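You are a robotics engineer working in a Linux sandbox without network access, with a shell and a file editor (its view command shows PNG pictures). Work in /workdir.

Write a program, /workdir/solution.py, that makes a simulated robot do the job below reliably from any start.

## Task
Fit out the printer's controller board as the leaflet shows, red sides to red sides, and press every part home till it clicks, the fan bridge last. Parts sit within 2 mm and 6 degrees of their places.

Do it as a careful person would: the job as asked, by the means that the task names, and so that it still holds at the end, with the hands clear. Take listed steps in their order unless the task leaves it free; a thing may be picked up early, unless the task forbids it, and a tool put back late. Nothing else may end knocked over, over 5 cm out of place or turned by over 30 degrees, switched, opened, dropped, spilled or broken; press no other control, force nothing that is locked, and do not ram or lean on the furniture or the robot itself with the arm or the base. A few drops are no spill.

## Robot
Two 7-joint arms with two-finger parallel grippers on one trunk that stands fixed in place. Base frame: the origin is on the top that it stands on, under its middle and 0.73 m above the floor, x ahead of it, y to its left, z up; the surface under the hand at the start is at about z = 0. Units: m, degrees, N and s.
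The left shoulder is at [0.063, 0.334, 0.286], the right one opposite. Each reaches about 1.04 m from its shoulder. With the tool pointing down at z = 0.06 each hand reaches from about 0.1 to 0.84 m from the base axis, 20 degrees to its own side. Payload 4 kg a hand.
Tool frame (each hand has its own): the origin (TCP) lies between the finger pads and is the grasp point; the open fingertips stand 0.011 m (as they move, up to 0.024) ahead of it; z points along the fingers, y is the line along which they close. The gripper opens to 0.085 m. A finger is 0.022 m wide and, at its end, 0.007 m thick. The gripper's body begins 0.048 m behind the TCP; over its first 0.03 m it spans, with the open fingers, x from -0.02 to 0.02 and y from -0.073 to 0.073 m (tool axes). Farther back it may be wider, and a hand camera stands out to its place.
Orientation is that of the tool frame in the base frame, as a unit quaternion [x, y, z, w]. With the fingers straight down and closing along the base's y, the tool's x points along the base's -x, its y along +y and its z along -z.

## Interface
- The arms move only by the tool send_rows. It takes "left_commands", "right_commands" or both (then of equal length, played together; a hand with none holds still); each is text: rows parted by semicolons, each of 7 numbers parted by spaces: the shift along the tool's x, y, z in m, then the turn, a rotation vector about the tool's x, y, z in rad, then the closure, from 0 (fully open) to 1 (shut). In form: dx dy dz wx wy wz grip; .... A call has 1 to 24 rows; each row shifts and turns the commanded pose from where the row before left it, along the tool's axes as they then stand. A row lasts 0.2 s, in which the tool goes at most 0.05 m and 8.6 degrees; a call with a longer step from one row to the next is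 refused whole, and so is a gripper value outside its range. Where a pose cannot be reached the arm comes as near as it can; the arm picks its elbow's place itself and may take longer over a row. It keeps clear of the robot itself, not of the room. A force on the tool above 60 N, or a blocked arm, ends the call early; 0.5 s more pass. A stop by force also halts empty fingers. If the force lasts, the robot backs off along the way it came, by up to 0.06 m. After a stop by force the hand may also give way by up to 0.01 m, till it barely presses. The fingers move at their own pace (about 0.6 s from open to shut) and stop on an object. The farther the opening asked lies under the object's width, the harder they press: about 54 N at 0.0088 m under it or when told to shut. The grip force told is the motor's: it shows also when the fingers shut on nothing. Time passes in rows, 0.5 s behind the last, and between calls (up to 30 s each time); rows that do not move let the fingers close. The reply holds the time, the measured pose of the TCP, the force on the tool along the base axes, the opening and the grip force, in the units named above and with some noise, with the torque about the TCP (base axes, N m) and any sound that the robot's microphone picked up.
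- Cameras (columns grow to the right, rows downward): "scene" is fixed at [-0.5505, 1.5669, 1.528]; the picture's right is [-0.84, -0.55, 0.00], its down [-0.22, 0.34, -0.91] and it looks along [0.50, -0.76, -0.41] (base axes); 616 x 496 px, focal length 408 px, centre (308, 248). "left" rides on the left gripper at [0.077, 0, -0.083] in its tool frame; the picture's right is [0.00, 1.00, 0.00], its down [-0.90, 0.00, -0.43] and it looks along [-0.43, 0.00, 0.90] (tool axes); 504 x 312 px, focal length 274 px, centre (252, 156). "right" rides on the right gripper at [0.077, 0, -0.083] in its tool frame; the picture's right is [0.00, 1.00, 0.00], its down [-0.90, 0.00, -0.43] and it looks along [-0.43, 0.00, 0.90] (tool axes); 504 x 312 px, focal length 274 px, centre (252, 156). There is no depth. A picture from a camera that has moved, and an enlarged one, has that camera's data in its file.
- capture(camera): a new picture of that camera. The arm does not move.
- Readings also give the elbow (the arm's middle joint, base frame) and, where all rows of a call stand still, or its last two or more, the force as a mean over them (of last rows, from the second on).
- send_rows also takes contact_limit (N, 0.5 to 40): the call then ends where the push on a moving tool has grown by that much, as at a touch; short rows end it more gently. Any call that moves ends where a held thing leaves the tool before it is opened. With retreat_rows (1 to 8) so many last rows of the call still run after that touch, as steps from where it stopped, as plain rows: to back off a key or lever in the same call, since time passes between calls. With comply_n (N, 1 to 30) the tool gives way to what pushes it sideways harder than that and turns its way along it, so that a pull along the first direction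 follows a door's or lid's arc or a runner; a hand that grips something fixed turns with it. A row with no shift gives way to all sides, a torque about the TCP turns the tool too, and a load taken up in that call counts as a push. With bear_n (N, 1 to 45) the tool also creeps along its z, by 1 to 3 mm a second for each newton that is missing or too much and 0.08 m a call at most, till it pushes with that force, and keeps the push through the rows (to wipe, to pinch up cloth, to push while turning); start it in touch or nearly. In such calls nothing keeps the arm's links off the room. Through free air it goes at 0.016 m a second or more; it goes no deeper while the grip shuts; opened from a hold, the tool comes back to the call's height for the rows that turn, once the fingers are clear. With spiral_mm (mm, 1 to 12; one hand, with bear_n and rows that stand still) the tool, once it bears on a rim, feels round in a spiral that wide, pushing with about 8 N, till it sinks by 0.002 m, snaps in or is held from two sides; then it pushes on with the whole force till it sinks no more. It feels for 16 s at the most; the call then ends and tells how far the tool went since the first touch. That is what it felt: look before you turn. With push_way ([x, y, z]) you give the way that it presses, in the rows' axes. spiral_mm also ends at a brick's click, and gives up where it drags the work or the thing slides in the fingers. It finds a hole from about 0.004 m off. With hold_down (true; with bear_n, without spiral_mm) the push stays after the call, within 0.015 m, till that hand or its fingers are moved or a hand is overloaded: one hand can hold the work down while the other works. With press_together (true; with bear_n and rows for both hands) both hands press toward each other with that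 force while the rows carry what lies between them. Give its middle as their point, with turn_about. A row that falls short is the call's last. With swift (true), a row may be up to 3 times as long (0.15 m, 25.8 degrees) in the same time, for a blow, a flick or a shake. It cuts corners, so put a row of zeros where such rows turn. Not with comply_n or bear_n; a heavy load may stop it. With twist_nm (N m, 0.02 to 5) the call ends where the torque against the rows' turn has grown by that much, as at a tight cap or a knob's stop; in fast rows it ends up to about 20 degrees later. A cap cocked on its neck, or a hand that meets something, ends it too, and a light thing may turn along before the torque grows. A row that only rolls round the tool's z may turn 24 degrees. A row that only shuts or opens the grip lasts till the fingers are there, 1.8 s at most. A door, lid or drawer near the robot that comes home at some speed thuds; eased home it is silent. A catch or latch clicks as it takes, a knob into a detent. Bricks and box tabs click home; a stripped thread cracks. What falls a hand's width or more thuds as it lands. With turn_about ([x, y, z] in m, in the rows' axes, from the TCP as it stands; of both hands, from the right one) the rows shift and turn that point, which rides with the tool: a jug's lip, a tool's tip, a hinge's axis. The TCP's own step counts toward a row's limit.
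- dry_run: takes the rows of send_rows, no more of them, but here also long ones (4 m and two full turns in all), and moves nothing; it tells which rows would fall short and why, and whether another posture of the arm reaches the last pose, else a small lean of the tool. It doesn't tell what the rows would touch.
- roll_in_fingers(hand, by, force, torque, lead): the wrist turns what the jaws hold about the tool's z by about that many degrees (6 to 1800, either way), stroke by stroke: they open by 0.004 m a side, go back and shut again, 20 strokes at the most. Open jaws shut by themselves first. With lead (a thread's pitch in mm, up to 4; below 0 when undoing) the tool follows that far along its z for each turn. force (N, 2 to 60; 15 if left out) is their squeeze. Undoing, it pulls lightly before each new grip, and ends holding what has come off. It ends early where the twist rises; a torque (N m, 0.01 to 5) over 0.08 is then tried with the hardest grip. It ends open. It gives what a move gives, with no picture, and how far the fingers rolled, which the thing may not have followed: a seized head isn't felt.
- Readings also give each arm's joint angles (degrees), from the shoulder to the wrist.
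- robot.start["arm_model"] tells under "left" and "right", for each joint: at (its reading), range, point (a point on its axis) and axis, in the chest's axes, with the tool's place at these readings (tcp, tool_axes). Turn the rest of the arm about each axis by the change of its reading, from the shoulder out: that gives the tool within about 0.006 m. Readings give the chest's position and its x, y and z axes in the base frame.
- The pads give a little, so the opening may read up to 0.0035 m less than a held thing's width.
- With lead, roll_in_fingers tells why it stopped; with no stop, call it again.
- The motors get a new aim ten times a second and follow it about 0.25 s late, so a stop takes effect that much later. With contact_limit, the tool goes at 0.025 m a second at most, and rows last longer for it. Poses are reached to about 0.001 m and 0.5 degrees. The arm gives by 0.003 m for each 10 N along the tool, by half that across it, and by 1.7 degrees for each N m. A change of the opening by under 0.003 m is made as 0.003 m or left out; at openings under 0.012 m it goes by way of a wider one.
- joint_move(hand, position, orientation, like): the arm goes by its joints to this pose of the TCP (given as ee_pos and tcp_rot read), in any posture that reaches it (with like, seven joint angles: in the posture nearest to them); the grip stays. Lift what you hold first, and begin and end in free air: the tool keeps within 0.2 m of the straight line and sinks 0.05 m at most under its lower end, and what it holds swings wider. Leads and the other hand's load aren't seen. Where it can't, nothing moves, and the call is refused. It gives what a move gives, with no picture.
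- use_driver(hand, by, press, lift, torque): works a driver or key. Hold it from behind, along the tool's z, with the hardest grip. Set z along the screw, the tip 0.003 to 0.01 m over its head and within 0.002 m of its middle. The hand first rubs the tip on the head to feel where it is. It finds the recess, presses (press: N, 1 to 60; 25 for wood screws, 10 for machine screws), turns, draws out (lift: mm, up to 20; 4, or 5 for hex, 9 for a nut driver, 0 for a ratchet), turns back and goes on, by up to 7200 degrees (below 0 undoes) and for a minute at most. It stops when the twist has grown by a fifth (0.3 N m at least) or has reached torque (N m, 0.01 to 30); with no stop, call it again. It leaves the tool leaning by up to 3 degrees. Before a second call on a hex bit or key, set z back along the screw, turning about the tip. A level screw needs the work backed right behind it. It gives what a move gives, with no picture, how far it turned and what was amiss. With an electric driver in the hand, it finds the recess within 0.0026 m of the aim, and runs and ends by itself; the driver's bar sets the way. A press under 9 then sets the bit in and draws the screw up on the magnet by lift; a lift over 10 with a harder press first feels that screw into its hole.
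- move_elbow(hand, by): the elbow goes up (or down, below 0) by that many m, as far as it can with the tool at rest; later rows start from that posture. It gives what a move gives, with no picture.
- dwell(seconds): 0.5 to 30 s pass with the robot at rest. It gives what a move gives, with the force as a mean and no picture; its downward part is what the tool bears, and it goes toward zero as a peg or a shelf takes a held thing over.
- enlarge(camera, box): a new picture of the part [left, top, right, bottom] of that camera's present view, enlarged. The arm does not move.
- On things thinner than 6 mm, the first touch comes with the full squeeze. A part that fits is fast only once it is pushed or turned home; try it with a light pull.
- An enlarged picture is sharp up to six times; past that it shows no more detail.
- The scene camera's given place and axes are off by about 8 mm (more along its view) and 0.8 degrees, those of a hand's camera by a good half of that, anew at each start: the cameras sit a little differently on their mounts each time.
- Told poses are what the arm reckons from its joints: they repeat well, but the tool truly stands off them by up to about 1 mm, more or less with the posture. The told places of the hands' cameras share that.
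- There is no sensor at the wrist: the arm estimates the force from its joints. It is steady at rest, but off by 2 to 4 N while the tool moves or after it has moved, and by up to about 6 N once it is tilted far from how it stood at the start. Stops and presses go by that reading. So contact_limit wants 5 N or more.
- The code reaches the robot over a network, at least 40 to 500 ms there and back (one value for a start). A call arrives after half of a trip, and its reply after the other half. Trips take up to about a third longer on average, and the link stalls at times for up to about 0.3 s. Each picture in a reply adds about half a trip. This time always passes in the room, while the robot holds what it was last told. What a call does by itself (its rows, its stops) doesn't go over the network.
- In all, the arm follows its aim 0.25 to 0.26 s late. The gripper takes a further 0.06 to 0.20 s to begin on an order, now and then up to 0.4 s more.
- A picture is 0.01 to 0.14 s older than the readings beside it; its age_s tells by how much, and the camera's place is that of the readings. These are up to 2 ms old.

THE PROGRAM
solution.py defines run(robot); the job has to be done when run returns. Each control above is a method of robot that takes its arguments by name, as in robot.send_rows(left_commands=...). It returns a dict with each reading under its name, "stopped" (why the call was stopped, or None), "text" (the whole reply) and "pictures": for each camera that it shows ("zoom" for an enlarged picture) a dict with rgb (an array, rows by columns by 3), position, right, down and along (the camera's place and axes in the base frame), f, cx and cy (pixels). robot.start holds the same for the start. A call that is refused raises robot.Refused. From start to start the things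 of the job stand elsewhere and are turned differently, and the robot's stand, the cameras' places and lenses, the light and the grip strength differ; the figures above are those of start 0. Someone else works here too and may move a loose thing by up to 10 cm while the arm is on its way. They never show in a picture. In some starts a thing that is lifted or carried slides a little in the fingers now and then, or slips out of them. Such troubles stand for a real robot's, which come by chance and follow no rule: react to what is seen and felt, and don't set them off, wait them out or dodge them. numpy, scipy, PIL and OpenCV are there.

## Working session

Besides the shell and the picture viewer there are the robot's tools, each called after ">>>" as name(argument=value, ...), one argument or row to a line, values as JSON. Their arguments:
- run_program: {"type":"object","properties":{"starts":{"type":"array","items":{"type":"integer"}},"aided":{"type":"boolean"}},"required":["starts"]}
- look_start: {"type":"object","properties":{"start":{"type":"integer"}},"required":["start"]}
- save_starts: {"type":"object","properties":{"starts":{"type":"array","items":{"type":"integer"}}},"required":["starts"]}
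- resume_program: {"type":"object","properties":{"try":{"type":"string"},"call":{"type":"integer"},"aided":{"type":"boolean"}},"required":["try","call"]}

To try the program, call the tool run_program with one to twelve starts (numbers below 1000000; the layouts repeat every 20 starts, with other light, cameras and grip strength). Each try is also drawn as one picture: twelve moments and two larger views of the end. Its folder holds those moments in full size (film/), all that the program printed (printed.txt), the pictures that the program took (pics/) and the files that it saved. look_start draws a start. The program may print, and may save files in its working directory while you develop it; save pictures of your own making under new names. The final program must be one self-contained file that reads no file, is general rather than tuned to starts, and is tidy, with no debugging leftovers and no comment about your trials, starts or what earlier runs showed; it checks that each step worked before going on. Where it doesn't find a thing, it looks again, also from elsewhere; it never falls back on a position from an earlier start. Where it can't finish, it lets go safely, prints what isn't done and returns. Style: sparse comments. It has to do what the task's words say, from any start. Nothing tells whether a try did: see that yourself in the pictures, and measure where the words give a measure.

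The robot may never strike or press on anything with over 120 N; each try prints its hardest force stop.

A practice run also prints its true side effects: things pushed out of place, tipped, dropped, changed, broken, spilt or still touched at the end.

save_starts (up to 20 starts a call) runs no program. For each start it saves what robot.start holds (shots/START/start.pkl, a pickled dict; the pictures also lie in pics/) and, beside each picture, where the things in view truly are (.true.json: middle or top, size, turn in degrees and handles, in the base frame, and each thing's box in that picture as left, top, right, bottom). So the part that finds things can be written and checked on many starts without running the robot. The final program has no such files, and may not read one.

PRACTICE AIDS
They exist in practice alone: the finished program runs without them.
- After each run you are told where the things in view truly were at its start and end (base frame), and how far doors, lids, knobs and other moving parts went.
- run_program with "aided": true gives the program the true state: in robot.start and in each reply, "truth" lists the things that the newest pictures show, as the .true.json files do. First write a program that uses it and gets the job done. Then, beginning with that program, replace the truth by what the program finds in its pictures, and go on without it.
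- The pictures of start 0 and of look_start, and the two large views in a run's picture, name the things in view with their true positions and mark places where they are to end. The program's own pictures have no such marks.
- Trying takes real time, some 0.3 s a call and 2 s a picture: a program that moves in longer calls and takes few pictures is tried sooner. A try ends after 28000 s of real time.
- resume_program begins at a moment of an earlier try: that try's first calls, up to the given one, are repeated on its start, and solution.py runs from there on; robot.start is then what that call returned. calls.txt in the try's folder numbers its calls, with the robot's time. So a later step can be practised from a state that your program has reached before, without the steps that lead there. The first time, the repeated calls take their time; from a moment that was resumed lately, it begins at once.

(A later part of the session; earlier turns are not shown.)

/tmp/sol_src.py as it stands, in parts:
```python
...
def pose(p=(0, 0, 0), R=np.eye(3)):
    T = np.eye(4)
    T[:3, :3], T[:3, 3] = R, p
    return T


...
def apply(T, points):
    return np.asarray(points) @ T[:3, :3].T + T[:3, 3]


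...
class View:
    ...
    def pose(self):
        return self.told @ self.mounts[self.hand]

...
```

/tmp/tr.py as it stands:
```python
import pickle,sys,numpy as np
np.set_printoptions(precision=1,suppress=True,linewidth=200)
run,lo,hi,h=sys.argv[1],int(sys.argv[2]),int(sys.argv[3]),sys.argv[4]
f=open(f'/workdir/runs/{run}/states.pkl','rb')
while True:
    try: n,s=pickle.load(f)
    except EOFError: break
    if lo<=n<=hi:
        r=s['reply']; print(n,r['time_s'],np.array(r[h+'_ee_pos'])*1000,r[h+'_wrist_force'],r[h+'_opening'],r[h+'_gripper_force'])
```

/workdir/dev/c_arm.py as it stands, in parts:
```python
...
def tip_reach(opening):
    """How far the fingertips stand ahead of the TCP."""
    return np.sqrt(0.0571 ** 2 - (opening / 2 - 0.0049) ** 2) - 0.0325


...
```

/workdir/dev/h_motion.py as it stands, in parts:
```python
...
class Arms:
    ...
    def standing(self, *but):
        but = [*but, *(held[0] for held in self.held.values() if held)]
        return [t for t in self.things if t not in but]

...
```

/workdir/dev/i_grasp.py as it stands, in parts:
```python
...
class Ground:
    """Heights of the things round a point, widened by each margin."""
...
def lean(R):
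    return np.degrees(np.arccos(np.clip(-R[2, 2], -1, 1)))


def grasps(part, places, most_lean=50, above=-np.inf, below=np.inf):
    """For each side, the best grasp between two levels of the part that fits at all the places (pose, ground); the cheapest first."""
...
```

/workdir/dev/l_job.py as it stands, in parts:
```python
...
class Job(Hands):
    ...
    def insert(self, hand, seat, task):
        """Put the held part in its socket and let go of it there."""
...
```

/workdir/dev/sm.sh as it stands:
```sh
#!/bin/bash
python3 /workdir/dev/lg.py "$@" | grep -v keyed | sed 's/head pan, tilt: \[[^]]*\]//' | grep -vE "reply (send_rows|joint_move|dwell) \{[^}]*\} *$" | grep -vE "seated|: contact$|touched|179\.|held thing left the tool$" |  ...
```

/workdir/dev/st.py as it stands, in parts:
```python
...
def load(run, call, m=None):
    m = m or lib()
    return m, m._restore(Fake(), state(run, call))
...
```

```bash
cd /workdir && dev/sm.sh 021_start3 | head -90
```

```text
112 #1 survey bridge[362,24,21] plug[179,-132,7] stick[339,165,29] red fu[158,108,3] relay[47,-174,8] gold d[195,247,9] blue d[374,-146,8] blue d[152,152,8] blue d[110,-56,7] blue f[211,-5,2
118 plan blue driver [0.152 0.152 0.007] 5.1 right 0.0203 0.0293 13.1978 True
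191 plan blue driver [ 0.374 -0.146 0.007] 5.1 right 0.0203 0.0293 13.0326 True
264 plan blue driver [ 0.111 -0.056 0.008] 9.0 left 0.0203 0.0293 30.966 True
271 #19 pick blue driver 0.6 change [ 0.9 -0.3 -0.1 -0.0 0.5 -0.0]
344 plan gold driver [0.196 0.247 0.007] 5.1 right 0.0203 0.0293 12.7289 True
346 TROUBLE no way for the right arm
352 plan gold driver [0.195 0.248 0.007] 7.1 right 0.0203 0.0293 1.7925 True
424  reply send_rows {} left hand out of reach, approached as far as the arm can: row 3 (row 3: the arm would meet the other arm; short by 0.007 m and 0.0 degrees) | 
436 plan red fuse [0.159 0.108 0.002] 6.6 right 0.0182 0.0272 2.9151 True
504  reply send_rows {} left hand out of reach, approached as far as the arm can: row 1 (row 1: the arm would meet the other arm; short by 0.02 m and 0.0 degrees) | 
513 #43 inspect blue fuse 0.7 change [-4.1 8.1 0.0 0.0 -0.5 3.0]
513 aside blue fuse [ 0.211 -0.001 0.014] 3.7032 right 0.0189 0.0249 15.9825
523 TROUBLE something is in the way of the right hand
530 aside blue fuse [ 0.211 -0.001 0.014] 4.023 right 0.0182 0.0242 15.9037
546 lay blue fuse right [0.134 0.193 0.003]
559 plan blue fuse [0.132 0.193 0.002] 6.6 right 0.0182 0.0272 3.5782 True
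593 #52 held blue fuse 0.2 change [ 0.2 -0.0 -1.3 0.0 0.6 0.0]
593 TROUBLE the blue fuse is not in the left hand as it should be
770 #53 survey bridge[363,23,21] plug[180,-132,7] stick[340,165,27] blue f[121,-197,2] relay[48,-174,8]
776 plan blue fuse [ 0.121 -0.197 0.003] 6.8 left 0.0182 0.0272 3.4218 True
874 #56 survey bridge[362,23,21] plug[179,-132,7] stick[339,165,27] blue f[134,-180,2] relay[48,-174,8]
880 plan blue fuse [ 0.134 -0.18 0.002] 6.8 left 0.0182 0.0272 3.4429 True
894 TROUBLE the left hand did not get hold of the blue fuse
903 #59 inspect blue fuse 0.0 change [ 10.0 5.4 4.3 -41.1 -51.1 57.4]
903 TROUBLE the blue fuse is not where it was
977 #60 survey bridge[362,23,21] plug[180,-132,7] stick[339,165,28] relay[48,-174,8] blue f[92,-128,2]
984 plan blue fuse [ 0.092 -0.127 0.002] 6.2 left 0.0182 0.0272 2.8709 True
1060 plan relay [ 0.048 -0.174 0.008] 3.7 left 0.022 0.031 0.7062 True
1156 #72 survey bridge[362,24,21] plug[180,-132,7] stick[339,165,27] relay[28,68,7]
1164 aside relay [0.028 0.068 0.008] 0.9088 right 0.022 0.031 1.0174
1177 TROUBLE the right hand did not get hold of the relay
1185 #75 inspect relay 0.7 change [-0.4 0.1 -4.5 0.0 1.0 0.7]
1185 aside relay [0.024 0.068 0.008] 1.0799 left 0.022 0.031 1.983
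1200 TROUBLE the left hand did not get hold of the relay
1211 #77 inspect relay 0.7 change [-0.0 -0.1 -3.1 -0.0 1.9 0.7 ]
1211 aside relay [0.021 0.068 0.009] 1.9778 right 0.022 0.031 26.7962
1212 TROUBLE no way for the right arm
1220 aside relay [0.021 0.067 0.008] 2.127 right 0.022 0.031 27.9355
1221 TROUBLE no way for the right arm
1229 aside relay [0.021 0.067 0.008] 8.0522 right 0.022 0.031 28.066
1230 TROUBLE no way for the right arm
1238 aside relay [0.022 0.067 0.008] 8.1315 right 0.022 0.031 27.9501
1239 TROUBLE no way for the right arm
1248 aside relay [0.021 0.067 0.008] 14.0438 right 0.022 0.031 27.9328
1249 TROUBLE no way for the right arm
1257 aside relay [0.022 0.067 0.008] 14.1378 right 0.022 0.031 28.1046
1258 TROUBLE no way for the right arm
1266 aside relay [0.021 0.067 0.008] 20.0463 right 0.022 0.031 27.9684
1267 TROUBLE no way for the right arm
1275 plan plug [ 0.18 -0.132 0.007] 4.0 left 0.021 0.03 0.354 True
1358 plan stick [0.339 0.165 0.027] 0.4 right 0.0074 0.0164 0.9114 False
1420 aside relay [0.021 0.067 0.008] 20.0852 right 0.022 0.031 27.2849
1421 TROUBLE no way for the right arm
1429 aside relay [0.021 0.067 0.008] 6.9036 right 0.022 0.031 1.0338
1441 TROUBLE the right hand did not get hold of the relay
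1449 drag relay right [0.021 0.068 0.017] [0.001 0.102 0.017]
1466 #102 inspect relay 0.0 change [ -8.6 -1.3 6.2 28.6 56.9 -117.2]
1466 TROUBLE the relay is not where it was
1526 #103 survey bridge[362,24,21] relay[21,67,8]
1533 aside relay [0.021 0.067 0.008] 7.0862 left 0.022 0.031 0.7105
1548 TROUBLE the left hand did not get hold of the relay
1557 drag relay right [0.021 0.067 0.016] [0.028 0.106 0.016]
1560  reply send_rows {'contact_limit': 8} right hand out of reach, approached as far as the arm can: row 6 (row 6: the arm would meet the robot's body; short by 0.007 m and 0.0 degrees) | 
1561  reply send_rows {'contact_limit': 8} right hand out of reach, approached as far as the arm can: row 1 (row 1: the arm would meet the robot's body; short by 0.003 m and 0.0 degrees) | 
1563  reply send_rows {'contact_limit': 8} right hand out of reach, approached as far as the arm can: row 1 (row 1: the arm would meet the robot's body; short by 0.003 m and 0.0 degrees) | 
1573 #107 inspect relay 0.0 change [ 9.6 0.6 9.2 64.5 -109.2 24.3]
1573 TROUBLE the relay is not where it was
1754 #108 survey bridge[362,23,21] relay[21,67,8]
1761 drag relay right [0.021 0.068 0.017] [-0.009 0.093 0.017]
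1778 #110 inspect relay 0.0 change [ -8.1 3.2 11.8 23.4 47.8 -108.9]
1778 TROUBLE the relay is not where it was
1847 #111 survey bridge[362,24,21] relay[21,67,8]
1854 aside relay [0.021 0.067 0.008] 12.9047 right 0.022 0.031 0.6807
1867 TROUBLE the right hand did not get hold of the relay
```

```bash
cd /workdir && cat > dev/vv.sh <<'E'
#!/bin/bash
python3 /workdir/dev/lg.py "$@" -v | grep -vE "keyed|  press" | sed 's/head pan, tilt: \[[^]]*\]//' | grep -vE "reply (send_rows|joint_move|dwell) \{[^}]*\} *$" | cut -c1-${W:-200}
E
chmod +x dev/vv.sh; dev/vv.sh 021_start2 197 300 | grep -v spot; dev/vv.sh 021_start2 412 520;  echo; dev/sm.sh 021_start2 1900 | grep -v "survey\|to be seen" | tail -30
```

```text
197 #10 inspect blue driver 0.8 change [ 0.9 -0.5 0.5 -2.3 2.0 1.4]
197 plan blue driver [0.231 0.035 0.01 ] 6.4 right 0.0203 0.0293 37.1847 True
202 #11 pick blue driver 0.8 change [-0.3 -0.1 0.1 0.0 -0.1 0.0]
208 grip right 0.0203 0.0204 18.0 [ 0.291 0.024 -0.004]
211 #12 held blue driver 0.8 change [ 0.5 0.0 0.1 -0.2 0.6 0.5]
211 meeting 33 12
213  reply joint_move {'hand': 'right'} heard: thud | stopped (right hand): the held thing left the tool
213 TROUBLE the right arm was stopped: stopped (right hand): the held thing left the tool
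243 holder 15754.7548 [ 0.284 -0.018 0. ]
243 holder 11667.7189 [0.229 0.39 0. ]
280 #13 survey bridge[75,158,22] plug[384,334,8] red fu[159,11,4] stick[284,392,25] gold d[335,251,8] relay[165,148,9] blue f[209,194,18] blue d[160,387,13]
287 #14 inspect blue driver 0.7 change [-0.8 0.0 1.2 0.4 0.0 -1.7]
287 aside blue driver [0.161 0.388 0.012] 2.8136 right 0.0203 0.0263 2.7061
289 TROUBLE no way for the right arm
295 #15 inspect blue driver 0.7 change [-0.0 -0.1 -0.1 -0.7 -0.0 2.0]
295 plan blue driver [0.16 0.388 0.012] 9.2 right 0.0203 0.0293 2.1643 True
298 TROUBLE no way for the right arm
412 #21 inspect blue driver 0.8 change [ 0.7 -0.4 -0.5 0.2 -0.4 -0.2]
412 plan blue driver [0.273 0.522 0.007] 6.0 left 0.0203 0.0293 1.1827 True
416 #22 pick blue driver 0.9 change [-0.0 0.0 0.0 -0.0 0.1 -0.0]
422 grip left 0.0203 0.0204 18.0 [ 0.577 0.09 -0.067]
425 #23 held blue driver 0.8 change [ 0.0 0.1 0.2 -0.1 0.6 -0.4]
425 meeting 63 12
431 #24 held blue driver 0.8 change [-0.2 -0.5 -1.5 0.1 -3.2 0.1]
437 grip right 0.0139 0.0141 47.2 [-0.046 -0.369 0.023]
442 #25 held blue driver 0.8 change [ 0.0 -0.1 0.1 0.4 -0.3 0.3]
450 watch 300 48 0.4772
453 #26 held blue driver 0.7 change [-0.2 -0.3 0.0 0.3 0.4 -0.1]
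459 #27 held blue driver 0.7 change [ 0.0 0.1 -0.0 0.0 -0.4 0.0]
463 aligned blue driver right 
474  reply send_rows {} heard: snap
476  eased [-0.161 0.25 0.097] [-0.5 0.2 0.8]
480 #28 seated blue driver 0.7 change [ 0.1 0.1 0.1 -0.0 -0.8 0.2]

2329 aside blue fuse [0.209 0.194 0.016] 5.1219 right 0.0182 0.0242 7.8068
2343 #63 held blue fuse 0.5 change [ 0.4 0.0 -1.7 -0.9 -1.4 -0.4]
2344 lay blue fuse right [ 0.123 -0.056 0.004]
2356 #64 inspect blue fuse 0.9 change [-0.4 2.1 0.1 -0.3 -1.4 0.0]
2356 plan blue fuse [ 0.122 -0.056 0.003] 6.2 left 0.0182 0.0272 2.4982 True
2459 plan blue fuse [ 0.143 -0.074 0.003] 6.8 left 0.0182 0.0272 3.2436 True
2475 TROUBLE the left hand did not get hold of the blue fuse
2486 #70 inspect blue fuse 0.9 change [ 5.9 1.0 -0.0 -0.0 -0.5 0.3]
2486 plan blue fuse [ 0.14 -0.07 0.002] 7.8 left 0.0182 0.0272 3.0144 True
2570 aside relay [0.165 0.149 0.008] 0.2172 right 0.022 0.031 0.2784
2584 lay relay right [0.141 0.022 0.008]
2596 plan relay [0.142 0.023 0.008] 3.8 left 0.022 0.031 0.5753 True
2695 plan relay [ 0.214 -0.23 0.008] 4.9 left 0.022 0.031 0.2497 True
2794 plan plug [0.384 0.334 0.007] 3.7 left 0.021 0.03 0.4251 True
2838 #100 held plug 0.6 change [ 0.3 -0.3 -2.7 0.2 -0.2 0.1]
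2875 #103 inspect stick 0.9 change [ -0.1 -0.2 0.6 -0.5 0.1 -180.0]
2875 plan stick [0.284 0.391 0.027] 1.0 left 0.0074 0.0164 14.7491 False
3563 TROUBLE the right arm cannot make way
3565  reply send_rows {'contact_limit': 10} right hand out of reach, approached as far as the arm can: row 3 (row 3: joint 5, 6 at its end (1 is at the shoulder); short by 0.008 m and 0.0 de
3565 TROUBLE the right arm cannot make way
3566  reply send_rows {'contact_limit': 10} right hand out of reach, approached as far as the arm can: row 1 (row 1: joint 5, 6 at its end (1 is at the shoulder); short by 0.01 m and 0.0 deg
3567 TROUBLE the right arm cannot make way
3569 TROUBLE the right arm cannot make way
3571 TROUBLE the right arm cannot make way
3572  reply send_rows {'contact_limit': 10} right hand out of reach, approached as far as the arm can: row 1 (row 1: joint 5, 6 at its end (1 is at the shoulder); short by 0.01 m and 1.0 deg
3573 TROUBLE the right arm cannot make way
3575 TROUBLE the right arm cannot make way
3576  reply send_rows {'contact_limit': 10} right hand out of reach, approached as far as the arm can: row 1 (row 1: joint 5, 6 at its end (1 is at the shoulder); short by 0.013 m and 0.0 de
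3577 TROUBLE the right arm cannot make way
3579 TROUBLE the right arm cannot make way
```

```bash
cd /workdir && dev/vv.sh 021_start3 559 600; echo; dev/vv.sh 021_start3 776 810; echo; dev/vv.sh 021_start3 880 903; echo; dev/vv.sh 021_start3 1060 1090; echo;  dev/vv.sh 021_start3 1164 1212
```

```text
559 #48 inspect blue fuse 0.8 change [-0.7 -1.2 0.6 -0.9 -0.8 -0.2]
559 plan blue fuse [0.132 0.193 0.002] 6.6 right 0.0182 0.0272 3.5782 True
564 #49 pick blue fuse 0.8 change [ 0.3 0.2 -0.0 0.0 0.0 0.0]
569  reply send_rows {'contact_limit': 6}  | stopped in row 10 (right hand): contact
569 touched right 0.004 [-0.042 -0.394 1.388]
571 grip right 0.0182 0.0184 19.9 [-0.064 -0.259 0.388]
574 #50 held blue fuse 0.8 change [ 0.3 -1.0 1.0 0.0 0.5 0.1]
574 meeting 40 12
582 #51 held blue fuse 0.8 change [-0.1 1.4 -0.4 -0.3 -0.0 -0.1]
588 grip left 0.0051 0.0053 51.5 [ 0.132 -0.046 -0.735]
589  reply send_rows {}  | heard: thud | stopped in row 3 (left hand): the held thing left the tool
593 #52 held blue fuse 0.2 change [ 0.2 -0.0 -1.3 0.0 0.6 0.0]
593 TROUBLE the blue fuse is not in the left hand as it should be

776 #54 inspect blue fuse 0.8 change [-0.1 -0.1 0.0 0.5 -0.0 0.3]
776 plan blue fuse [ 0.121 -0.197 0.003] 6.8 left 0.0182 0.0272 3.4218 True
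783 #55 pick blue fuse 0.8 change [-0.1 -0.4 -0.1 -0.2 0.0 -0.0]
789 grip left 0.0182 0.0184 18.9 [0.177 0.149 1.767]
792  reply send_rows {}  | stopped in row 5 (left hand): the held thing left the tool
792 TROUBLE the left hand was stopped: stopped in row 5 (left hand): the held thing left the tool

880 #57 inspect blue fuse 0.8 change [ -0.1 -0.6 0.6 0.1 0.8 179.7]
880 plan blue fuse [ 0.134 -0.18 0.002] 6.8 left 0.0182 0.0272 3.4429 True
886 #58 pick blue fuse 0.8 change [-0.2 0.4 0.2 0.1 -0.1 0.4]
892 grip left 0.0182 0.0139 0.2 [0.352 0.39 1.344]
894 TROUBLE the left hand did not get hold of the blue fuse
903 #59 inspect blue fuse 0.0 change [ 10.0 5.4 4.3 -41.1 -51.1 57.4]
903 TROUBLE the blue fuse is not where it was

1060 #69 inspect relay 0.7 change [-0.1 0.1 -0.3 -0.0 0.2 -0.3]
1060 plan relay [ 0.048 -0.174 0.008] 3.7 left 0.022 0.031 0.7062 True
1067 #70 pick relay 0.8 change [ 0.0 0.1 -0.2 0.0 -0.0 0.5]
1073 grip left 0.022 0.0221 19.7 [ 0.018 -0.149 0.313]
1076 #71 held relay 0.8 change [-0.3 -0.8 0.1 -0.0 -0.0 -0.3]
1076 meeting 33 12
1078  reply joint_move {'hand': 'left'}  | stopped (left hand): the held thing left the tool
1078 TROUBLE the left arm was stopped: stopped (left hand): the held thing left the tool

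1164 #73 inspect relay 0.7 change [-0.1 -0.7 0.2 0.4 -0.2 0.6]
1164 aside relay [0.028 0.068 0.008] 0.9088 right 0.022 0.031 1.0174
1169 #74 pick relay 0.7 change [ 0.1 0.0 0.2 0.2 -0.0 0.2]
1175 grip right 0.022 0.0184 0.0 [ 0.93 -0.209 -1.615]
1177 TROUBLE the right hand did not get hold of the relay
1185 #75 inspect relay 0.7 change [-0.4 0.1 -4.5 0.0 1.0 0.7]
1185 aside relay [0.024 0.068 0.008] 1.0799 left 0.022 0.031 1.983
1192 #76 pick relay 0.8 change [ 0.0 -0.3 0.4 0.2 0.0 0.4]
1198 grip left 0.022 0.0192 0.1 [-0.659 -0.272 -1.815]
1200 TROUBLE the left hand did not get hold of the relay
1211 #77 inspect relay 0.7 change [-0.0 -0.1 -3.1 -0.0 1.9 0.7 ]
1211 aside relay [0.021 0.068 0.009] 1.9778 right 0.022 0.031 26.7962
1212 TROUBLE no way for the right arm
```

```bash
cd /workdir && python3 /tmp/tr.py 021_start3 1169 1177 right; python3 /tmp/tr.py 021_start3 1192 1200 left; echo; python3 /tmp/tr.py 021_start3 1076 1079 left; python3 /tmp/tr.py 021_start2 211 214 right; python3 /tmp/tr.py 021_start3 886 894 left; cat dev/show.py; python3 dev/show.py 021_start3 73-77
```

```text
1169 2461.3 [32.8 66.5 72.4] [2.0, -1.7, -0.2] 0.0316 0.0
1170 2463.9 [32.2 67.2 55.7] [2.0, -0.1, -0.7] 0.0316 0.1
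1171 2465.3 [32.4 67.2 55.7] [2.4, -0.4, -0.7] 0.0316 0.0
1172 2466.7 [32.4 67.1 55.7] [2.3, -0.4, -0.6] 0.0316 0.1
1173 2468.1 [32.4 66.4 55.9] [1.9, -1.1, -1.5] 0.0316 0.1
1174 2470.8 [32.  67.8 37.5] [3.3, -0.6, -0.9] 0.0316 0.1
1175 2472.4 [32.3 68.3 39.3] [1.9, -0.4, 3.1] 0.0184 0.0
1176 2474.1 [32.  68.4 38.1] [2.4, 0.2, 0.0] 0.0316 0.1
1177 2476.0 [33.  65.8 97.6] [1.9, -1.9, -0.3] 0.0316 0.1
1192 2513.8 [28.6 66.  72.9] [-0.2, 0.0, -1.5] 0.0312 0.0
1193 2516.3 [27.7 66.  56.1] [0.2, 0.7, -3.7] 0.0312 0.0
1194 2517.8 [28.9 66.4 55.8] [0.7, -0.3, -3.1] 0.0312 0.0
1195 2519.2 [27.8 66.2 55.6] [0.8, 0.4, -2.7] 0.0312 0.1
1196 2520.7 [27.9 65.4 55.7] [0.5, 0.1, -2.9] 0.0312 0.0
1197 2523.2 [28.3 67.4 38.2] [0.8, 0.8, -2.0] 0.0312 0.0
1198 2525.5 [28.  66.  39.7] [0.1, 0.5, 1.7] 0.0192 0.1
1199 2527.5 [28.  66.1 39.9] [0.3, 1.0, -3.0] 0.0312 0.0
1200 2529.4 [28.  65.7 95.8] [-0.1, 0.3, -2.9] 0.0312 0.1

1076 2263.2 [  58.  -171.5  102.5] [0.8, -0.9, -2.8] 0.0221 19.5
1077 2266.5 [  58.  -171.4  102.3] [0.8, -0.9, -2.9] 0.0221 19.3
1078 2269.5 [228.4 -38.  142.5] [2.0, 1.0, -1.7] 0.0187 0.1
1079 2271.7 [326.4  57.9 193.1] [0.2, -0.1, -3.4] 0.0187 0.0
211 390.4 [224.5  72.8  94.3] [-0.2, 0.2, 1.2] 0.0204 18.5
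212 393.1 [224.5  72.7  94.2] [-0.2, 0.2, 1.1] 0.0204 17.6
213 398.7 [338.2 187.1 331.8] [-1.2, 2.7, 1.3] 0.0168 0.0
214 400.5 [338.1 187.4 330.4] [-0.5, 2.8, 1.6] 0.0168 0.1
886 1835.9 [ 123.8 -184.    60.9] [0.5, -0.7, -1.9] 0.0268 0.1
887 1838.5 [ 125.4 -183.9   43.9] [-0.4, 0.6, -0.5] 0.0268 0.1
888 1840.0 [ 125.4 -184.    44. ] [-0.4, 0.6, -0.5] 0.0268 0.2
889 1841.4 [ 125.4 -184.9   44. ] [0.5, 1.2, -0.6] 0.0268 0.0
890 1843.0 [ 125.2 -184.1   45. ] [0.1, 1.2, -1.6] 0.0268 0.0
891 1845.8 [ 126.3 -183.4   24.3] [-1.0, 2.5, 3.8] 0.0271 1.0
892 1847.4 [ 125.8 -183.5   24.8] [-1.6, 2.2, 4.8] 0.0139 0.2
893 1849.7 [ 125.8 -183.2   24.8] [0.2, 0.7, -2.0] 0.0271 0.1
894 1851.8 [ 122.8 -184.    82.4] [0.6, -0.1, -1.4] 0.0271 0.1
import sys,glob,cv2,numpy as np
d=glob.glob(f'/workdir/runs/{sys.argv[1]}')[0]; fs=[]
for a in sys.argv[2:]:
    if '-' in a and a[0].isdigit():
        lo,hi=map(int,a.split('-')); fs+=[f for n in range(lo,hi+1) for f in glob.glob(f'{d}/f{n:03d}_*.jpg')]
    elif a.isdigit(): fs+=glob.glob(f'{d}/f{int(a):03d}_*.jpg')
    else: fs+=sorted(glob.glob(f'{d}/f*_{a}.jpg'))
ims=[cv2.imread(f) for f in fs]
if len(ims)==1: cv2.imwrite('/workdir/pics/v.png',ims[0]); sys.exit()
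t=[im[:,i:i+504] for im in ims if im.shape[0]==312 for i in range(0,im.shape[1],504)]
t=[x[:,62:442] for x in t]
k=0
for f,im in zip(fs,ims):
    if im.shape[0]==312:
        t[k]=np.ascontiguousarray(t[k]); cv2.putText(t[k],f.split('/')[-1][1:-4],(3,305),0,.5,(0,255,255),1); k+=im.shape[1]//504
C=min(5,len(t)); t+=[0*t[0]]*(-len(t)%C)
cv2.imwrite('/workdir/pics/v.png',np.vstack([np.hstack(t[i:i+C]) for i in range(0,len(t),C)]))
```

View /workdir/pics/v.png

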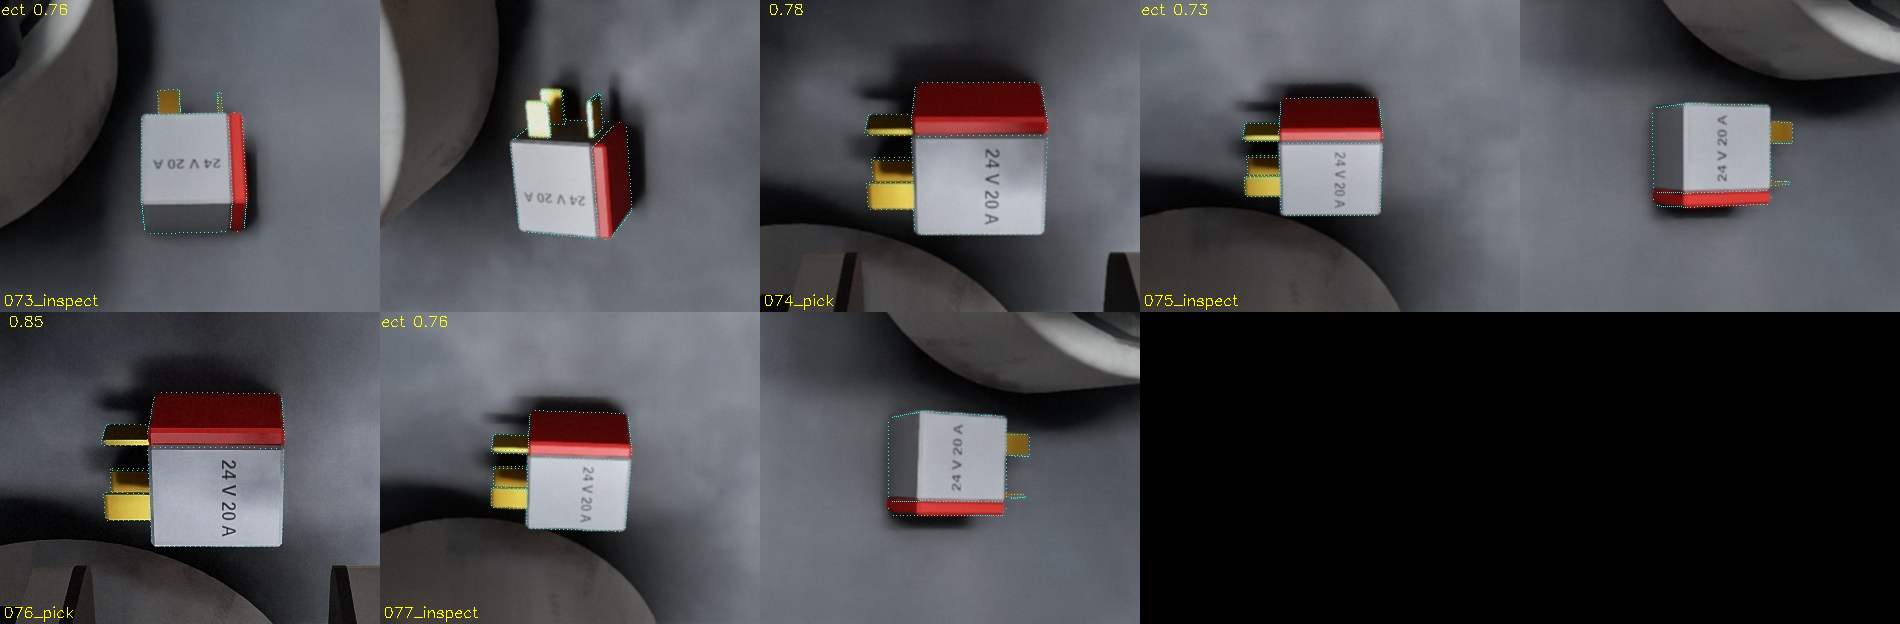

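```bash
cd /workdir && cat > /tmp/slips.py <<'E'
import pickle,sys,re,glob,numpy as np
sys.path.insert(0,'/workdir/dev'); import st
m=st.lib()
np.set_printoptions(precision=0,suppress=True,linewidth=200)
for d in sorted(sum((glob.glob(f'/workdir/runs/{r}_*') for r in sys.argv[1:]),[])):
    S={}
    with open(d+'/states.pkl','rb') as f:
        while True:
            try: n,s=pickle.load(f); S[n]=s
            except EOFError: break
    L=open(d+'/log.txt').read().splitlines()
    print(d[-12:], 'picks',sum(' grip ' in l for l in L))
    for i,l in enumerate(L):
        if 'reply' in l and 'left the tool' in l:
            n=int(l[1:].split()[0]); h='left' if '(left hand)' in l else 'right'
            a,b=S[n-1],S[n]
            if not a['held'][h]: print('   not held',n); continue
            name=a['things'][a['held'][h][0]][0]
            g=max(k for k in S if k<n and not S[k]['held'][h])
            sv=next((x for x in L[i:] if ' survey ' in x),None)
            found=[p for nm,p,_ in eval(sv[sv.index('[(') :]) if nm==name] if sv else None
            T=m.pose(b['reply'][h+'_ee_pos'],m.Rotation.from_quat(b['reply'][h+'_tcp_rot']).as_matrix())
            print('  ',n,name,h,'jm' if 'joint_move' in l else 'rows','thud' if 'thud' in l else '','F',a['reply'][h+'_gripper_force'],'since grip %.0f s'%(a['reply']['time_s']-S[g]['reply']['time_s']),'dur %.1f'%(b['reply']['time_s']-a['reply']['time_s']),np.array(a['reply'][h+'_ee_pos'])*1000,np.array(b['reply'][h+'_ee_pos'])*1000,'z',T[:3,2]*10,'->',found)
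E
python3 /tmp/slips.py 019 020 021; dev/sm.sh 021_start17 | head -40
```

```text
s/019_start0 picks 26
   1290 blue fuse right jm thud F 51.3 since grip 12 s dur 6.2 [304. -30. 116.] [204.  57. 228.] z [-3.  2. -9.] -> [[55, -28, 2]]
s/019_start4 picks 21
s/020_start0 picks 24
   314 blue driver right jm  F 54.1 since grip 16 s dur 3.0 [231. 202. 137.] [253. 166. 113.] z [ -2.  -0. -10.] -> [[250, 212, 24]]
   431 blue driver right jm  F 53.4 since grip 11 s dur 2.8 [ 346. -107.  133.] [314.  12. 108.] z [-3.  1. -9.] -> [[276, 79, 15]]
   603 gold driver left jm  F 15.5 since grip 9 s dur 6.2 [237. 448. 130.] [254. 473. 111.] z [ -1.   1. -10.] -> [[247, 469, 7]]
s/020_start1 picks 20
/020_start13 picks 23
   652 red fuse left jm thud F 18.0 since grip 11 s dur 2.2 [ 209. -208.  210.] [ 229. -198.  168.] z [-4. -8. -5.] -> [[286, -226, 1]]
   841 blue fuse left jm thud F 45.1 since grip 10 s dur 3.3 [323. -64. 153.] [371. -37. 129.] z [ 3. -5. -8.] -> [[346, -73, 2]]
   970 blue fuse left rows  F 45.6 since grip 43 s dur 1.0 [223. 132.  63.] [224. 134.  62.] z [  0.   0. -10.] -> [[226, 136, 24]]
/020_start19 picks 21
   401 gold driver right jm  F 19.9 since grip 8 s dur 6.5 [151. 115.  99.] [ 318. -106.  122.] z [-4.  0. -9.] -> [[303, -153, 8]]
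/021_start10 picks 20
/021_start15 picks 24
   903 plug right jm  F 16.6 since grip 9 s dur 2.1 [150. 220. 101.] [207.  98.  98.] z [ -2.  -1. -10.] -> [[161, 103, 10]]
/021_start17 picks 22
   506 red fuse right rows  F 17.3 since grip 3 s dur 1.5 [ 310. -367.   40.] [ 314. -369.  100.] z [ -1.   0. -10.] -> [[310, -352, 2]]
   656 red fuse left jm thud F 16.3 since grip 10 s dur 4.7 [623. 264. 321.] [611.  63. 379.] z [ 7. -5. -5.] -> []
s/021_start2 picks 24
   213 blue driver right jm thud F 17.6 since grip 8 s dur 5.6 [224.  73.  94.] [338. 187. 332.] z [ 7.  1. -7.] -> [[160, 387, 13]]
   323 blue driver left rows  F 17.8 since grip 19 s dur 2.0 [278. 511.  50.] [280. 512.  38.] z [ -0.   1. -10.] -> [[272, 523, 6]]
   2375 blue fuse left jm  F 17.9 since grip 7 s dur 2.5 [134. -58. 101.] [130. -55. 109.] z [-3. -3. -9.] -> [[144, -74, 4]]
   not held 2473
   2616 relay left jm thud F 17.4 since grip 12 s dur 2.4 [106. -43. 212.] [193. -93. 122.] z [-5. -7. -4.] -> [[214, -229, 8]]
s/021_start3 picks 26
   589 blue fuse left rows thud F 51.5 since grip 2 s dur 1.9 [ 167. -165.  133.] [ 167. -165.  133.] z [ 1. -6. -8.] -> [[121, -197, 2]]
   792 blue fuse left rows  F 19.2 since grip 5 s dur 1.7 [ 127. -190.   40.] [ 130. -187.  100.] z [ -0.  -1. -10.] -> [[134, -180, 2]]
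   1078 relay left jm  F 19.3 since grip 9 s dur 3.0 [  58. -171.  102.] [228. -38. 142.] z [-4.  0. -9.] -> [[28, 68, 7]]
118 #1 survey bridge[297,-97,21] plug[107,-15,6] relay[368,36,7] red fu[403,-158,2] stick[346,151,26] blue f[160,-76,2] gold d[139,107,8] blue d[134,58,8] blue d[282,277,5] blue d[172,155,8]
124 plan blue driver [0.172 0.154 0.008] 5.0 right 0.0203 0.0293 12.7528 True
128 #3 pick blue driver 0.5 change [-0.6 -0.6 -0.3 0.1 0.0 0.0]
200 #10 inspect blue driver 0.8 change [-2.7 -0.5 0.2 -1.7 1.5 -5.3]
200 plan blue driver [0.282 0.276 0.008] 5.1 right 0.0203 0.0293 13.4275 True
279 plan blue driver [0.134 0.058 0.008] 6.0 right 0.0203 0.0293 1.7946 True
350  reply send_rows {} left hand out of reach, approached as far as the arm can: row 2 (row 2: the arm would meet the other arm; short by 0.02 m and 0.0 degrees) | 
360 aside bridge [ 0.298 -0.097 0.023] 0.3419 right 0.04 0.049 0.1745
374 lay bridge right [0.178 0.269 0.022]
386 plan gold driver [0.14 0.107 0.008] 5.0 right 0.0203 0.0293 13.4495 True
464 aside red fuse [ 0.404 -0.158 0.004] 11.6885 right 0.0124 0.0215 30.0347
479 #39 held red fuse 0.7 change [-0.7 -2.2 -0.2 0.0 0.1 -0.2]
480 lay red fuse right [ 0.301 -0.363 0.003]
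493 #40 inspect red fuse 0.9 change [ 2.8 -0.5 0.4 -1.8 -1.0 0.6]
493 plan red fuse [ 0.3 -0.365 0.002] 6.7 right 0.0182 0.0272 4.3639 True
581 #42 survey bridge[177,269,23] relay[368,36,7] plug[107,-15,6] stick[346,151,27] red fu[310,-352,2] blue f[160,-76,2]
588 plan red fuse [ 0.311 -0.352 0.003] 6.8 right 0.0182 0.0272 3.5674 True
618 TROUBLE the left hand did not get hold of the red fuse
622 lay red fuse right [0.344 0.272 0.003]
638 plan red fuse [0.344 0.272 0.003] 6.7 left 0.0182 0.0272 3.1611 True
730 #50 survey bridge[177,269,23] plug[107,-15,6] relay[367,36,7] stick[345,151,26] blue f[159,-76,1]
730 TROUBLE no red fuse is to be seen
920 #51 survey bridge[178,269,22] plug[108,-15,9] relay[368,36,9] stick[345,151,28] blue f[160,-75,3]
920 TROUBLE no red fuse is to be seen
1054 #52 survey bridge[178,269,22] plug[108,-15,8] stick[346,151,28] relay[368,36,8] blue f[160,-76,3]
1054 TROUBLE no red fuse is to be seen
1212 #53 survey bridge[177,268,20] relay[368,36,8] plug[108,-15,8] stick[345,151,28] blue f[160,-75,4]
1212 TROUBLE no red fuse is to be seen
1358 #54 survey bridge[177,270,23] relay[368,36,8] plug[107,-15,8] blue f[160,-75,3] stick[346,151,28]
1358 TROUBLE no red fuse is to be seen
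1506 #55 survey bridge[177,269,22] relay[368,36,8] plug[108,-15,8] stick[345,151,27] blue f[160,-76,3]
1506 TROUBLE no red fuse is to be seen
1512 plan blue fuse [ 0.161 -0.076 0.004] 5.7 right 0.0182 0.0272 2.96 True
1594 plan relay [0.368 0.035 0.009] 4.7 right 0.022 0.031 1.2416 True
1674 aside plug [ 0.107 -0.015 0.008] 0.7289 left 0.021 0.03 15.1808
1691 lay plug left [ 0.115 -0.138 0.008]
1705 plan plug [ 0.115 -0.139 0.007] 3.8 left 0.021 0.03 0.08 True
1778  reply send_rows {} right hand out of reach, approached as far as the arm can: row 2 (row 2: the arm would meet the other arm; short by 0.01 m and 0.0 degrees) | 
1789 #83 inspect stick 0.9 change [ 0.1 0.0 2.0 -0.1 -0.0 1.9]
1789 plan stick [0.345 0.151 0.029] 0.4 right 0.0074 0.0164 0.4916 False
```

```bash
cd /workdir && cat dev/c_arm.py && cat > /tmp/t1.py <<'E'
import sys; sys.path.insert(0,'/workdir/dev'); import st, numpy as np
m,j=st.load('021_start3',1165)
p=[t for t in j.things if t.name=='relay'][0]
print(p.pose)
here=p.pose,m.Ground(j.standing(p),p.middle,p)
for g in m.grasps(p,[here])[:10]:
    T=p.pose@g.local; print(round(g.cost,2),g.width,g.opening,T[:3,3]*1000,T[:3,1],round(m.lean(T)), m.apply(T,(0,0,m.tip_reach(g.width)))*1000)
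import cv2
cv2.imwrite('/workdir/pics/v.png',np.uint8(np.clip(cv2.resize(here[1].heights[0],None,fx=3,fy=3)*4000,0,255)))
E
python3 /tmp/t1.py
```

```text
# ---------------------------------------------------------------- arm and gripper geometry

HANDS = ("left", "right")
OTHER = {"left": "right", "right": "left"}
SIDE = {"left": 1.0, "right": -1.0}
JOINT_SIGN = {"left": np.array([-1.0, 1, 1, 1, 1, 1, 1]), "right": np.array([1.0, 1, -1, 1, -1, 1, -1])}
LINKS = np.array([[0, 5.4, 128.3], [0, 6.4, 210.4], [0, -6.4, 210.4], [0, -6.4, 208.4], [0, -0.2, 106], [0, 0, 167.4], [0, 0, 142.1]]) * MM
JOINT_MAX = np.radians([175, 126, 175, 145, 175, 117, 175])
JOINT_MIN = np.radians([-175, -126, -175, 2, -175, -117, -175])
JOINT_COST = np.array([1, 1, 0.8, 1, 0.4, 0.4, 0.25])
UPPER_ARM, FOREARM, HAND_LENGTH = 0.4208, 0.3144, 0.3095
FULL_OPENING = 0.0851
DOWN = np.diag([-1.0, 1.0, -1.0])
CAMERA = pose((0.077, 0, -0.083), turn((0, 1, 0), -25.55) @ turn(UP, 90))


def axis_turns(a, k):
    i, j = (k + 1) % 3, (k + 2) % 3
    R = np.zeros(a.shape + (3, 3))
    R[..., i, i] = R[..., j, j] = np.cos(a)
    R[..., j, i], R[..., i, j], R[..., k, k] = np.sin(a), -np.sin(a), 1
    return R


def forward(hand, q):
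    """Joint places (the last one is the TCP) and tool axes for rows of joint angles."""
    q = np.atleast_2d(q) * JOINT_SIGN[hand]
    places, R = [np.tile([0.06, 0.33 * SIDE[hand], 0.1575], (len(q), 1))], np.eye(3)
    for i in range(7):
        R = R @ axis_turns(q[:, i], 1 if i % 2 else 2)
        places.append(places[-1] + R @ (LINKS[i] * [1, SIDE[hand], 1]))
    return np.stack(places, 1), R * [-1, -1, 1]


SWIVEL, SHOULDER_FLIP, WRIST_FLIP = np.array(list(itertools.product(np.radians([0, -15, 15, -30, 30, -50, 50, -70, 70]), (1, -1), (1, -1)))).T


def postures(hand, T):
    """Joint angles for a fixed set of elbow swivels and branches, with each one's room to the joint ends."""
    R, aim = T[:3, :3], np.tile(T[:3, 3], (len(SWIVEL), 1))
    for _ in range(3):
        reach = aim - HAND_LENGTH * R[:, 2] - [0.06, 0.33 * SIDE[hand], 0.2858]
        length = np.clip(np.linalg.norm(reach, axis=1), 0.15, 0.733)[:, None]
        u = unit(reach)
        v = unit(UP - u[:, 2:] * u)
        ahead = (length ** 2 + UPPER_ARM ** 2 - FOREARM ** 2) / (2 * length)
        elbow = ahead * u + np.sqrt(UPPER_ARM ** 2 - ahead ** 2) * (np.cos(SWIVEL)[:, None] * v + np.sin(SWIVEL)[:, None] * np.cross(u, v))
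        q1, q2 = np.arctan2(SHOULDER_FLIP * elbow[:, 1], SHOULDER_FLIP * elbow[:, 0]), SHOULDER_FLIP * np.arccos(elbow[:, 2] / UPPER_ARM)
        M = axis_turns(q1, 2) @ axis_turns(q2, 1)
        fore = unit(np.einsum("nji,nj->ni", M, length * u - elbow))
        q3, q4 = np.arctan2(fore[:, 1], fore[:, 0]), np.arccos(fore[:, 2])
        W = (M @ axis_turns(q3, 2) @ axis_turns(q4, 1)).transpose(0, 2, 1) @ (R * [-1, -1, 1])
        s = WRIST_FLIP
        q = np.stack([q1, q2, q3, q4, np.arctan2(s * W[:, 1, 2], s * W[:, 0, 2]), s * np.arccos(np.clip(W[:, 2, 2], -1, 1)),
                      np.arctan2(s * W[:, 2, 1], -s * W[:, 2, 0])], 1) * JOINT_SIGN[hand]
        miss = T[:3, 3] - forward(hand, q)[0][:, -1]
        aim = aim + miss
    room = np.minimum(q - JOINT_MIN, JOINT_MAX - q)
    room[:, 3] = np.minimum(2 * (JOINT_MAX[3] - q[:, 3]), q[:, 3] - np.radians(12))
    room[:, 5] = np.minimum(room[:, 5], np.abs(q[:, 5]))
    return q, np.where(np.linalg.norm(miss, axis=1) < 0.003, np.degrees(room.min(1)), -1)


def tip_reach(opening):
    """How far the fingertips stand ahead of the TCP."""
    return np.sqrt(0.0571 ** 2 - (opening / 2 - 0.0049) ** 2) - 0.0325


def hand_balls(opening):
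    """Balls (x, y, z, radius) that cover the gripper behind its pads, its camera and the wrist."""
    w, tip = opening / 2, tip_reach(opening)
    knuckle = 0.052 + 0.2 * w
    half = [(0, w + 0.014, tip - 0.036, 0.014), (0, (w + 0.016 + knuckle) / 2, tip / 2 - 0.055, 0.016), (0, knuckle, -0.066, 0.015),
            (0, 0.025, -0.07, 0.028), (0.055, 0.025, -0.165, 0.024)]
    middle = [(0, 0, -0.105, 0.04), (0, 0, -0.14, 0.044), (0.08, 0, -0.098, 0.025), (0.05, 0, -0.11, 0.02)]
    return np.array(half + [(x, -y, z, r) for x, y, z, r in half] + middle)


def finger_shape(opening):
    w, tip = opening / 2 / MM, tip_reach(opening) / MM
    half = [(-11, 11, w, w + 7, tip - 37.5, tip), (-7, 7, w + 7, w + 14, tip - 50, tip - 7), (-19, 19, w + 2, w + 30, -55, tip - 38)]
    boxes = [("any", *b, 0) for b in half] + [("any", x0, x1, -y1, -y0, z0, z1, 0) for x0, x1, y0, y1, z0, z1 in half]
    return Shape(boxes + [("any", -22, 22, -70, 70, -140, -48, 0)])


def chain(a, b, count, radius):
    t = np.linspace(0, 1, count)[:, None]
    P = np.asarray(a, float)[..., None, :] * (1 - t) + np.asarray(b, float)[..., None, :] * t
    return np.concatenate([P, np.full(P.shape[:-1] + (1,), radius)], -1)


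def arm_balls(hand, q, extra):
    """Balls of upper arm (first 7), forearm (next 6), wrist (next 3) and of what rides on the tool, for rows of joint angles."""
    P, R = forward(hand, q)
    held = np.concatenate([P[:, -1:] + extra[:, :3] @ R.transpose(0, 2, 1), np.broadcast_to(extra[:, 3:], (len(P), len(extra), 1))], 2)
    return np.concatenate([chain(P[:, 1], P[:, 3], 7, 0.052), chain(P[:, 3], P[:, 5], 6, 0.048), chain(P[:, 5], P[:, 6], 4, 0.044)[:, 1:], held], 1)


TRUNK = np.r_[chain((0, 0, 0.01), (0, 0, 0.06), 3, 0.046), chain((0.06, 0, 0.105), (-0.07, 0, 0.105), 7, 0.029),
              chain((0, 0, 0.14), (-0.15, 0, 0.77), 24, 0.024), [(-0.11, 0, 0.83, 0.08)]]
COLUMNS = np.concatenate([chain((0.06, y, 0.01), (0.06, y, 0.29), 9, 0.051) for y in (0.33, -0.33)])


def ball_gap(a, b):
    return (np.linalg.norm(a[..., :, None, :3] - b[..., None, :, :3], axis=-1) - a[..., :, None, 3] - b[..., None, :, 3]).min((-1, -2))


def view_pose(target, distance, azimuth=0.0, lean=0.0, roll=0.0):
    """Tool pose whose camera looks at a point from above, leaning toward an azimuth."""
    tilt = turn(turn(UP, azimuth) @ [0, 1, 0], lean)
    return pose(np.asarray(target) + distance * tilt[:, 2], tilt @ turn(UP, roll) @ np.array([[0.0, 1, 0], [1, 0, 0], [0, 0, -1]])) @ inv(CAMERA)
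[[ 0.017 -0.004  1.     0.013]
 [-1.     0.017  0.017  0.068]
 [-0.017 -1.    -0.004  0.008]
 [ 0.     0.     0.     1.   ]]
0.29 0.022 0.031 [38.362 67.979 27.675] [ 0.017 -1.    -0.017] 1 [38.27  68.4    3.406]
0.46 0.022 0.031 [39.141 67.966 29.14 ] [ 0.017 -1.    -0.017] 15 [32.771 68.267  5.719]
0.72 0.022 0.031 [38.34  67.955 28.988] [ 0.017 -1.    -0.017] 15 [44.532 68.468  5.524]
0.8 0.022 0.031 [32.401 67.704 37.695] [ 1.     0.017 -0.004] 1 [32.309 68.125 13.425]
1.22 0.022 0.031 [32.349 70.53  36.49 ] [ 1.     0.017 -0.004] 16 [32.155 77.217 13.157]
1.28 0.022 0.031 [32.201 79.338 36.351] [ 1.     0.017 -0.004] 14 [32.217 73.464 12.799]
1.3 0.022 0.031 [43.839 68.047 29.031] [ 0.017 -1.    -0.017] 30 [31.624 68.207  8.056]
2.03 0.022 0.031 [32.282 74.43  35.986] [ 1.     0.017 -0.004] 29 [32.405 62.661 14.757]
2.14 0.022 0.031 [32.428 65.706 35.756] [ 1.     0.017 -0.004] 31 [32.145 78.204 14.949]
2.64 0.022 0.031 [44.678 68.09  27.376] [ 0.017 -1.    -0.017] 45 [27.452 68.099 10.275]
```

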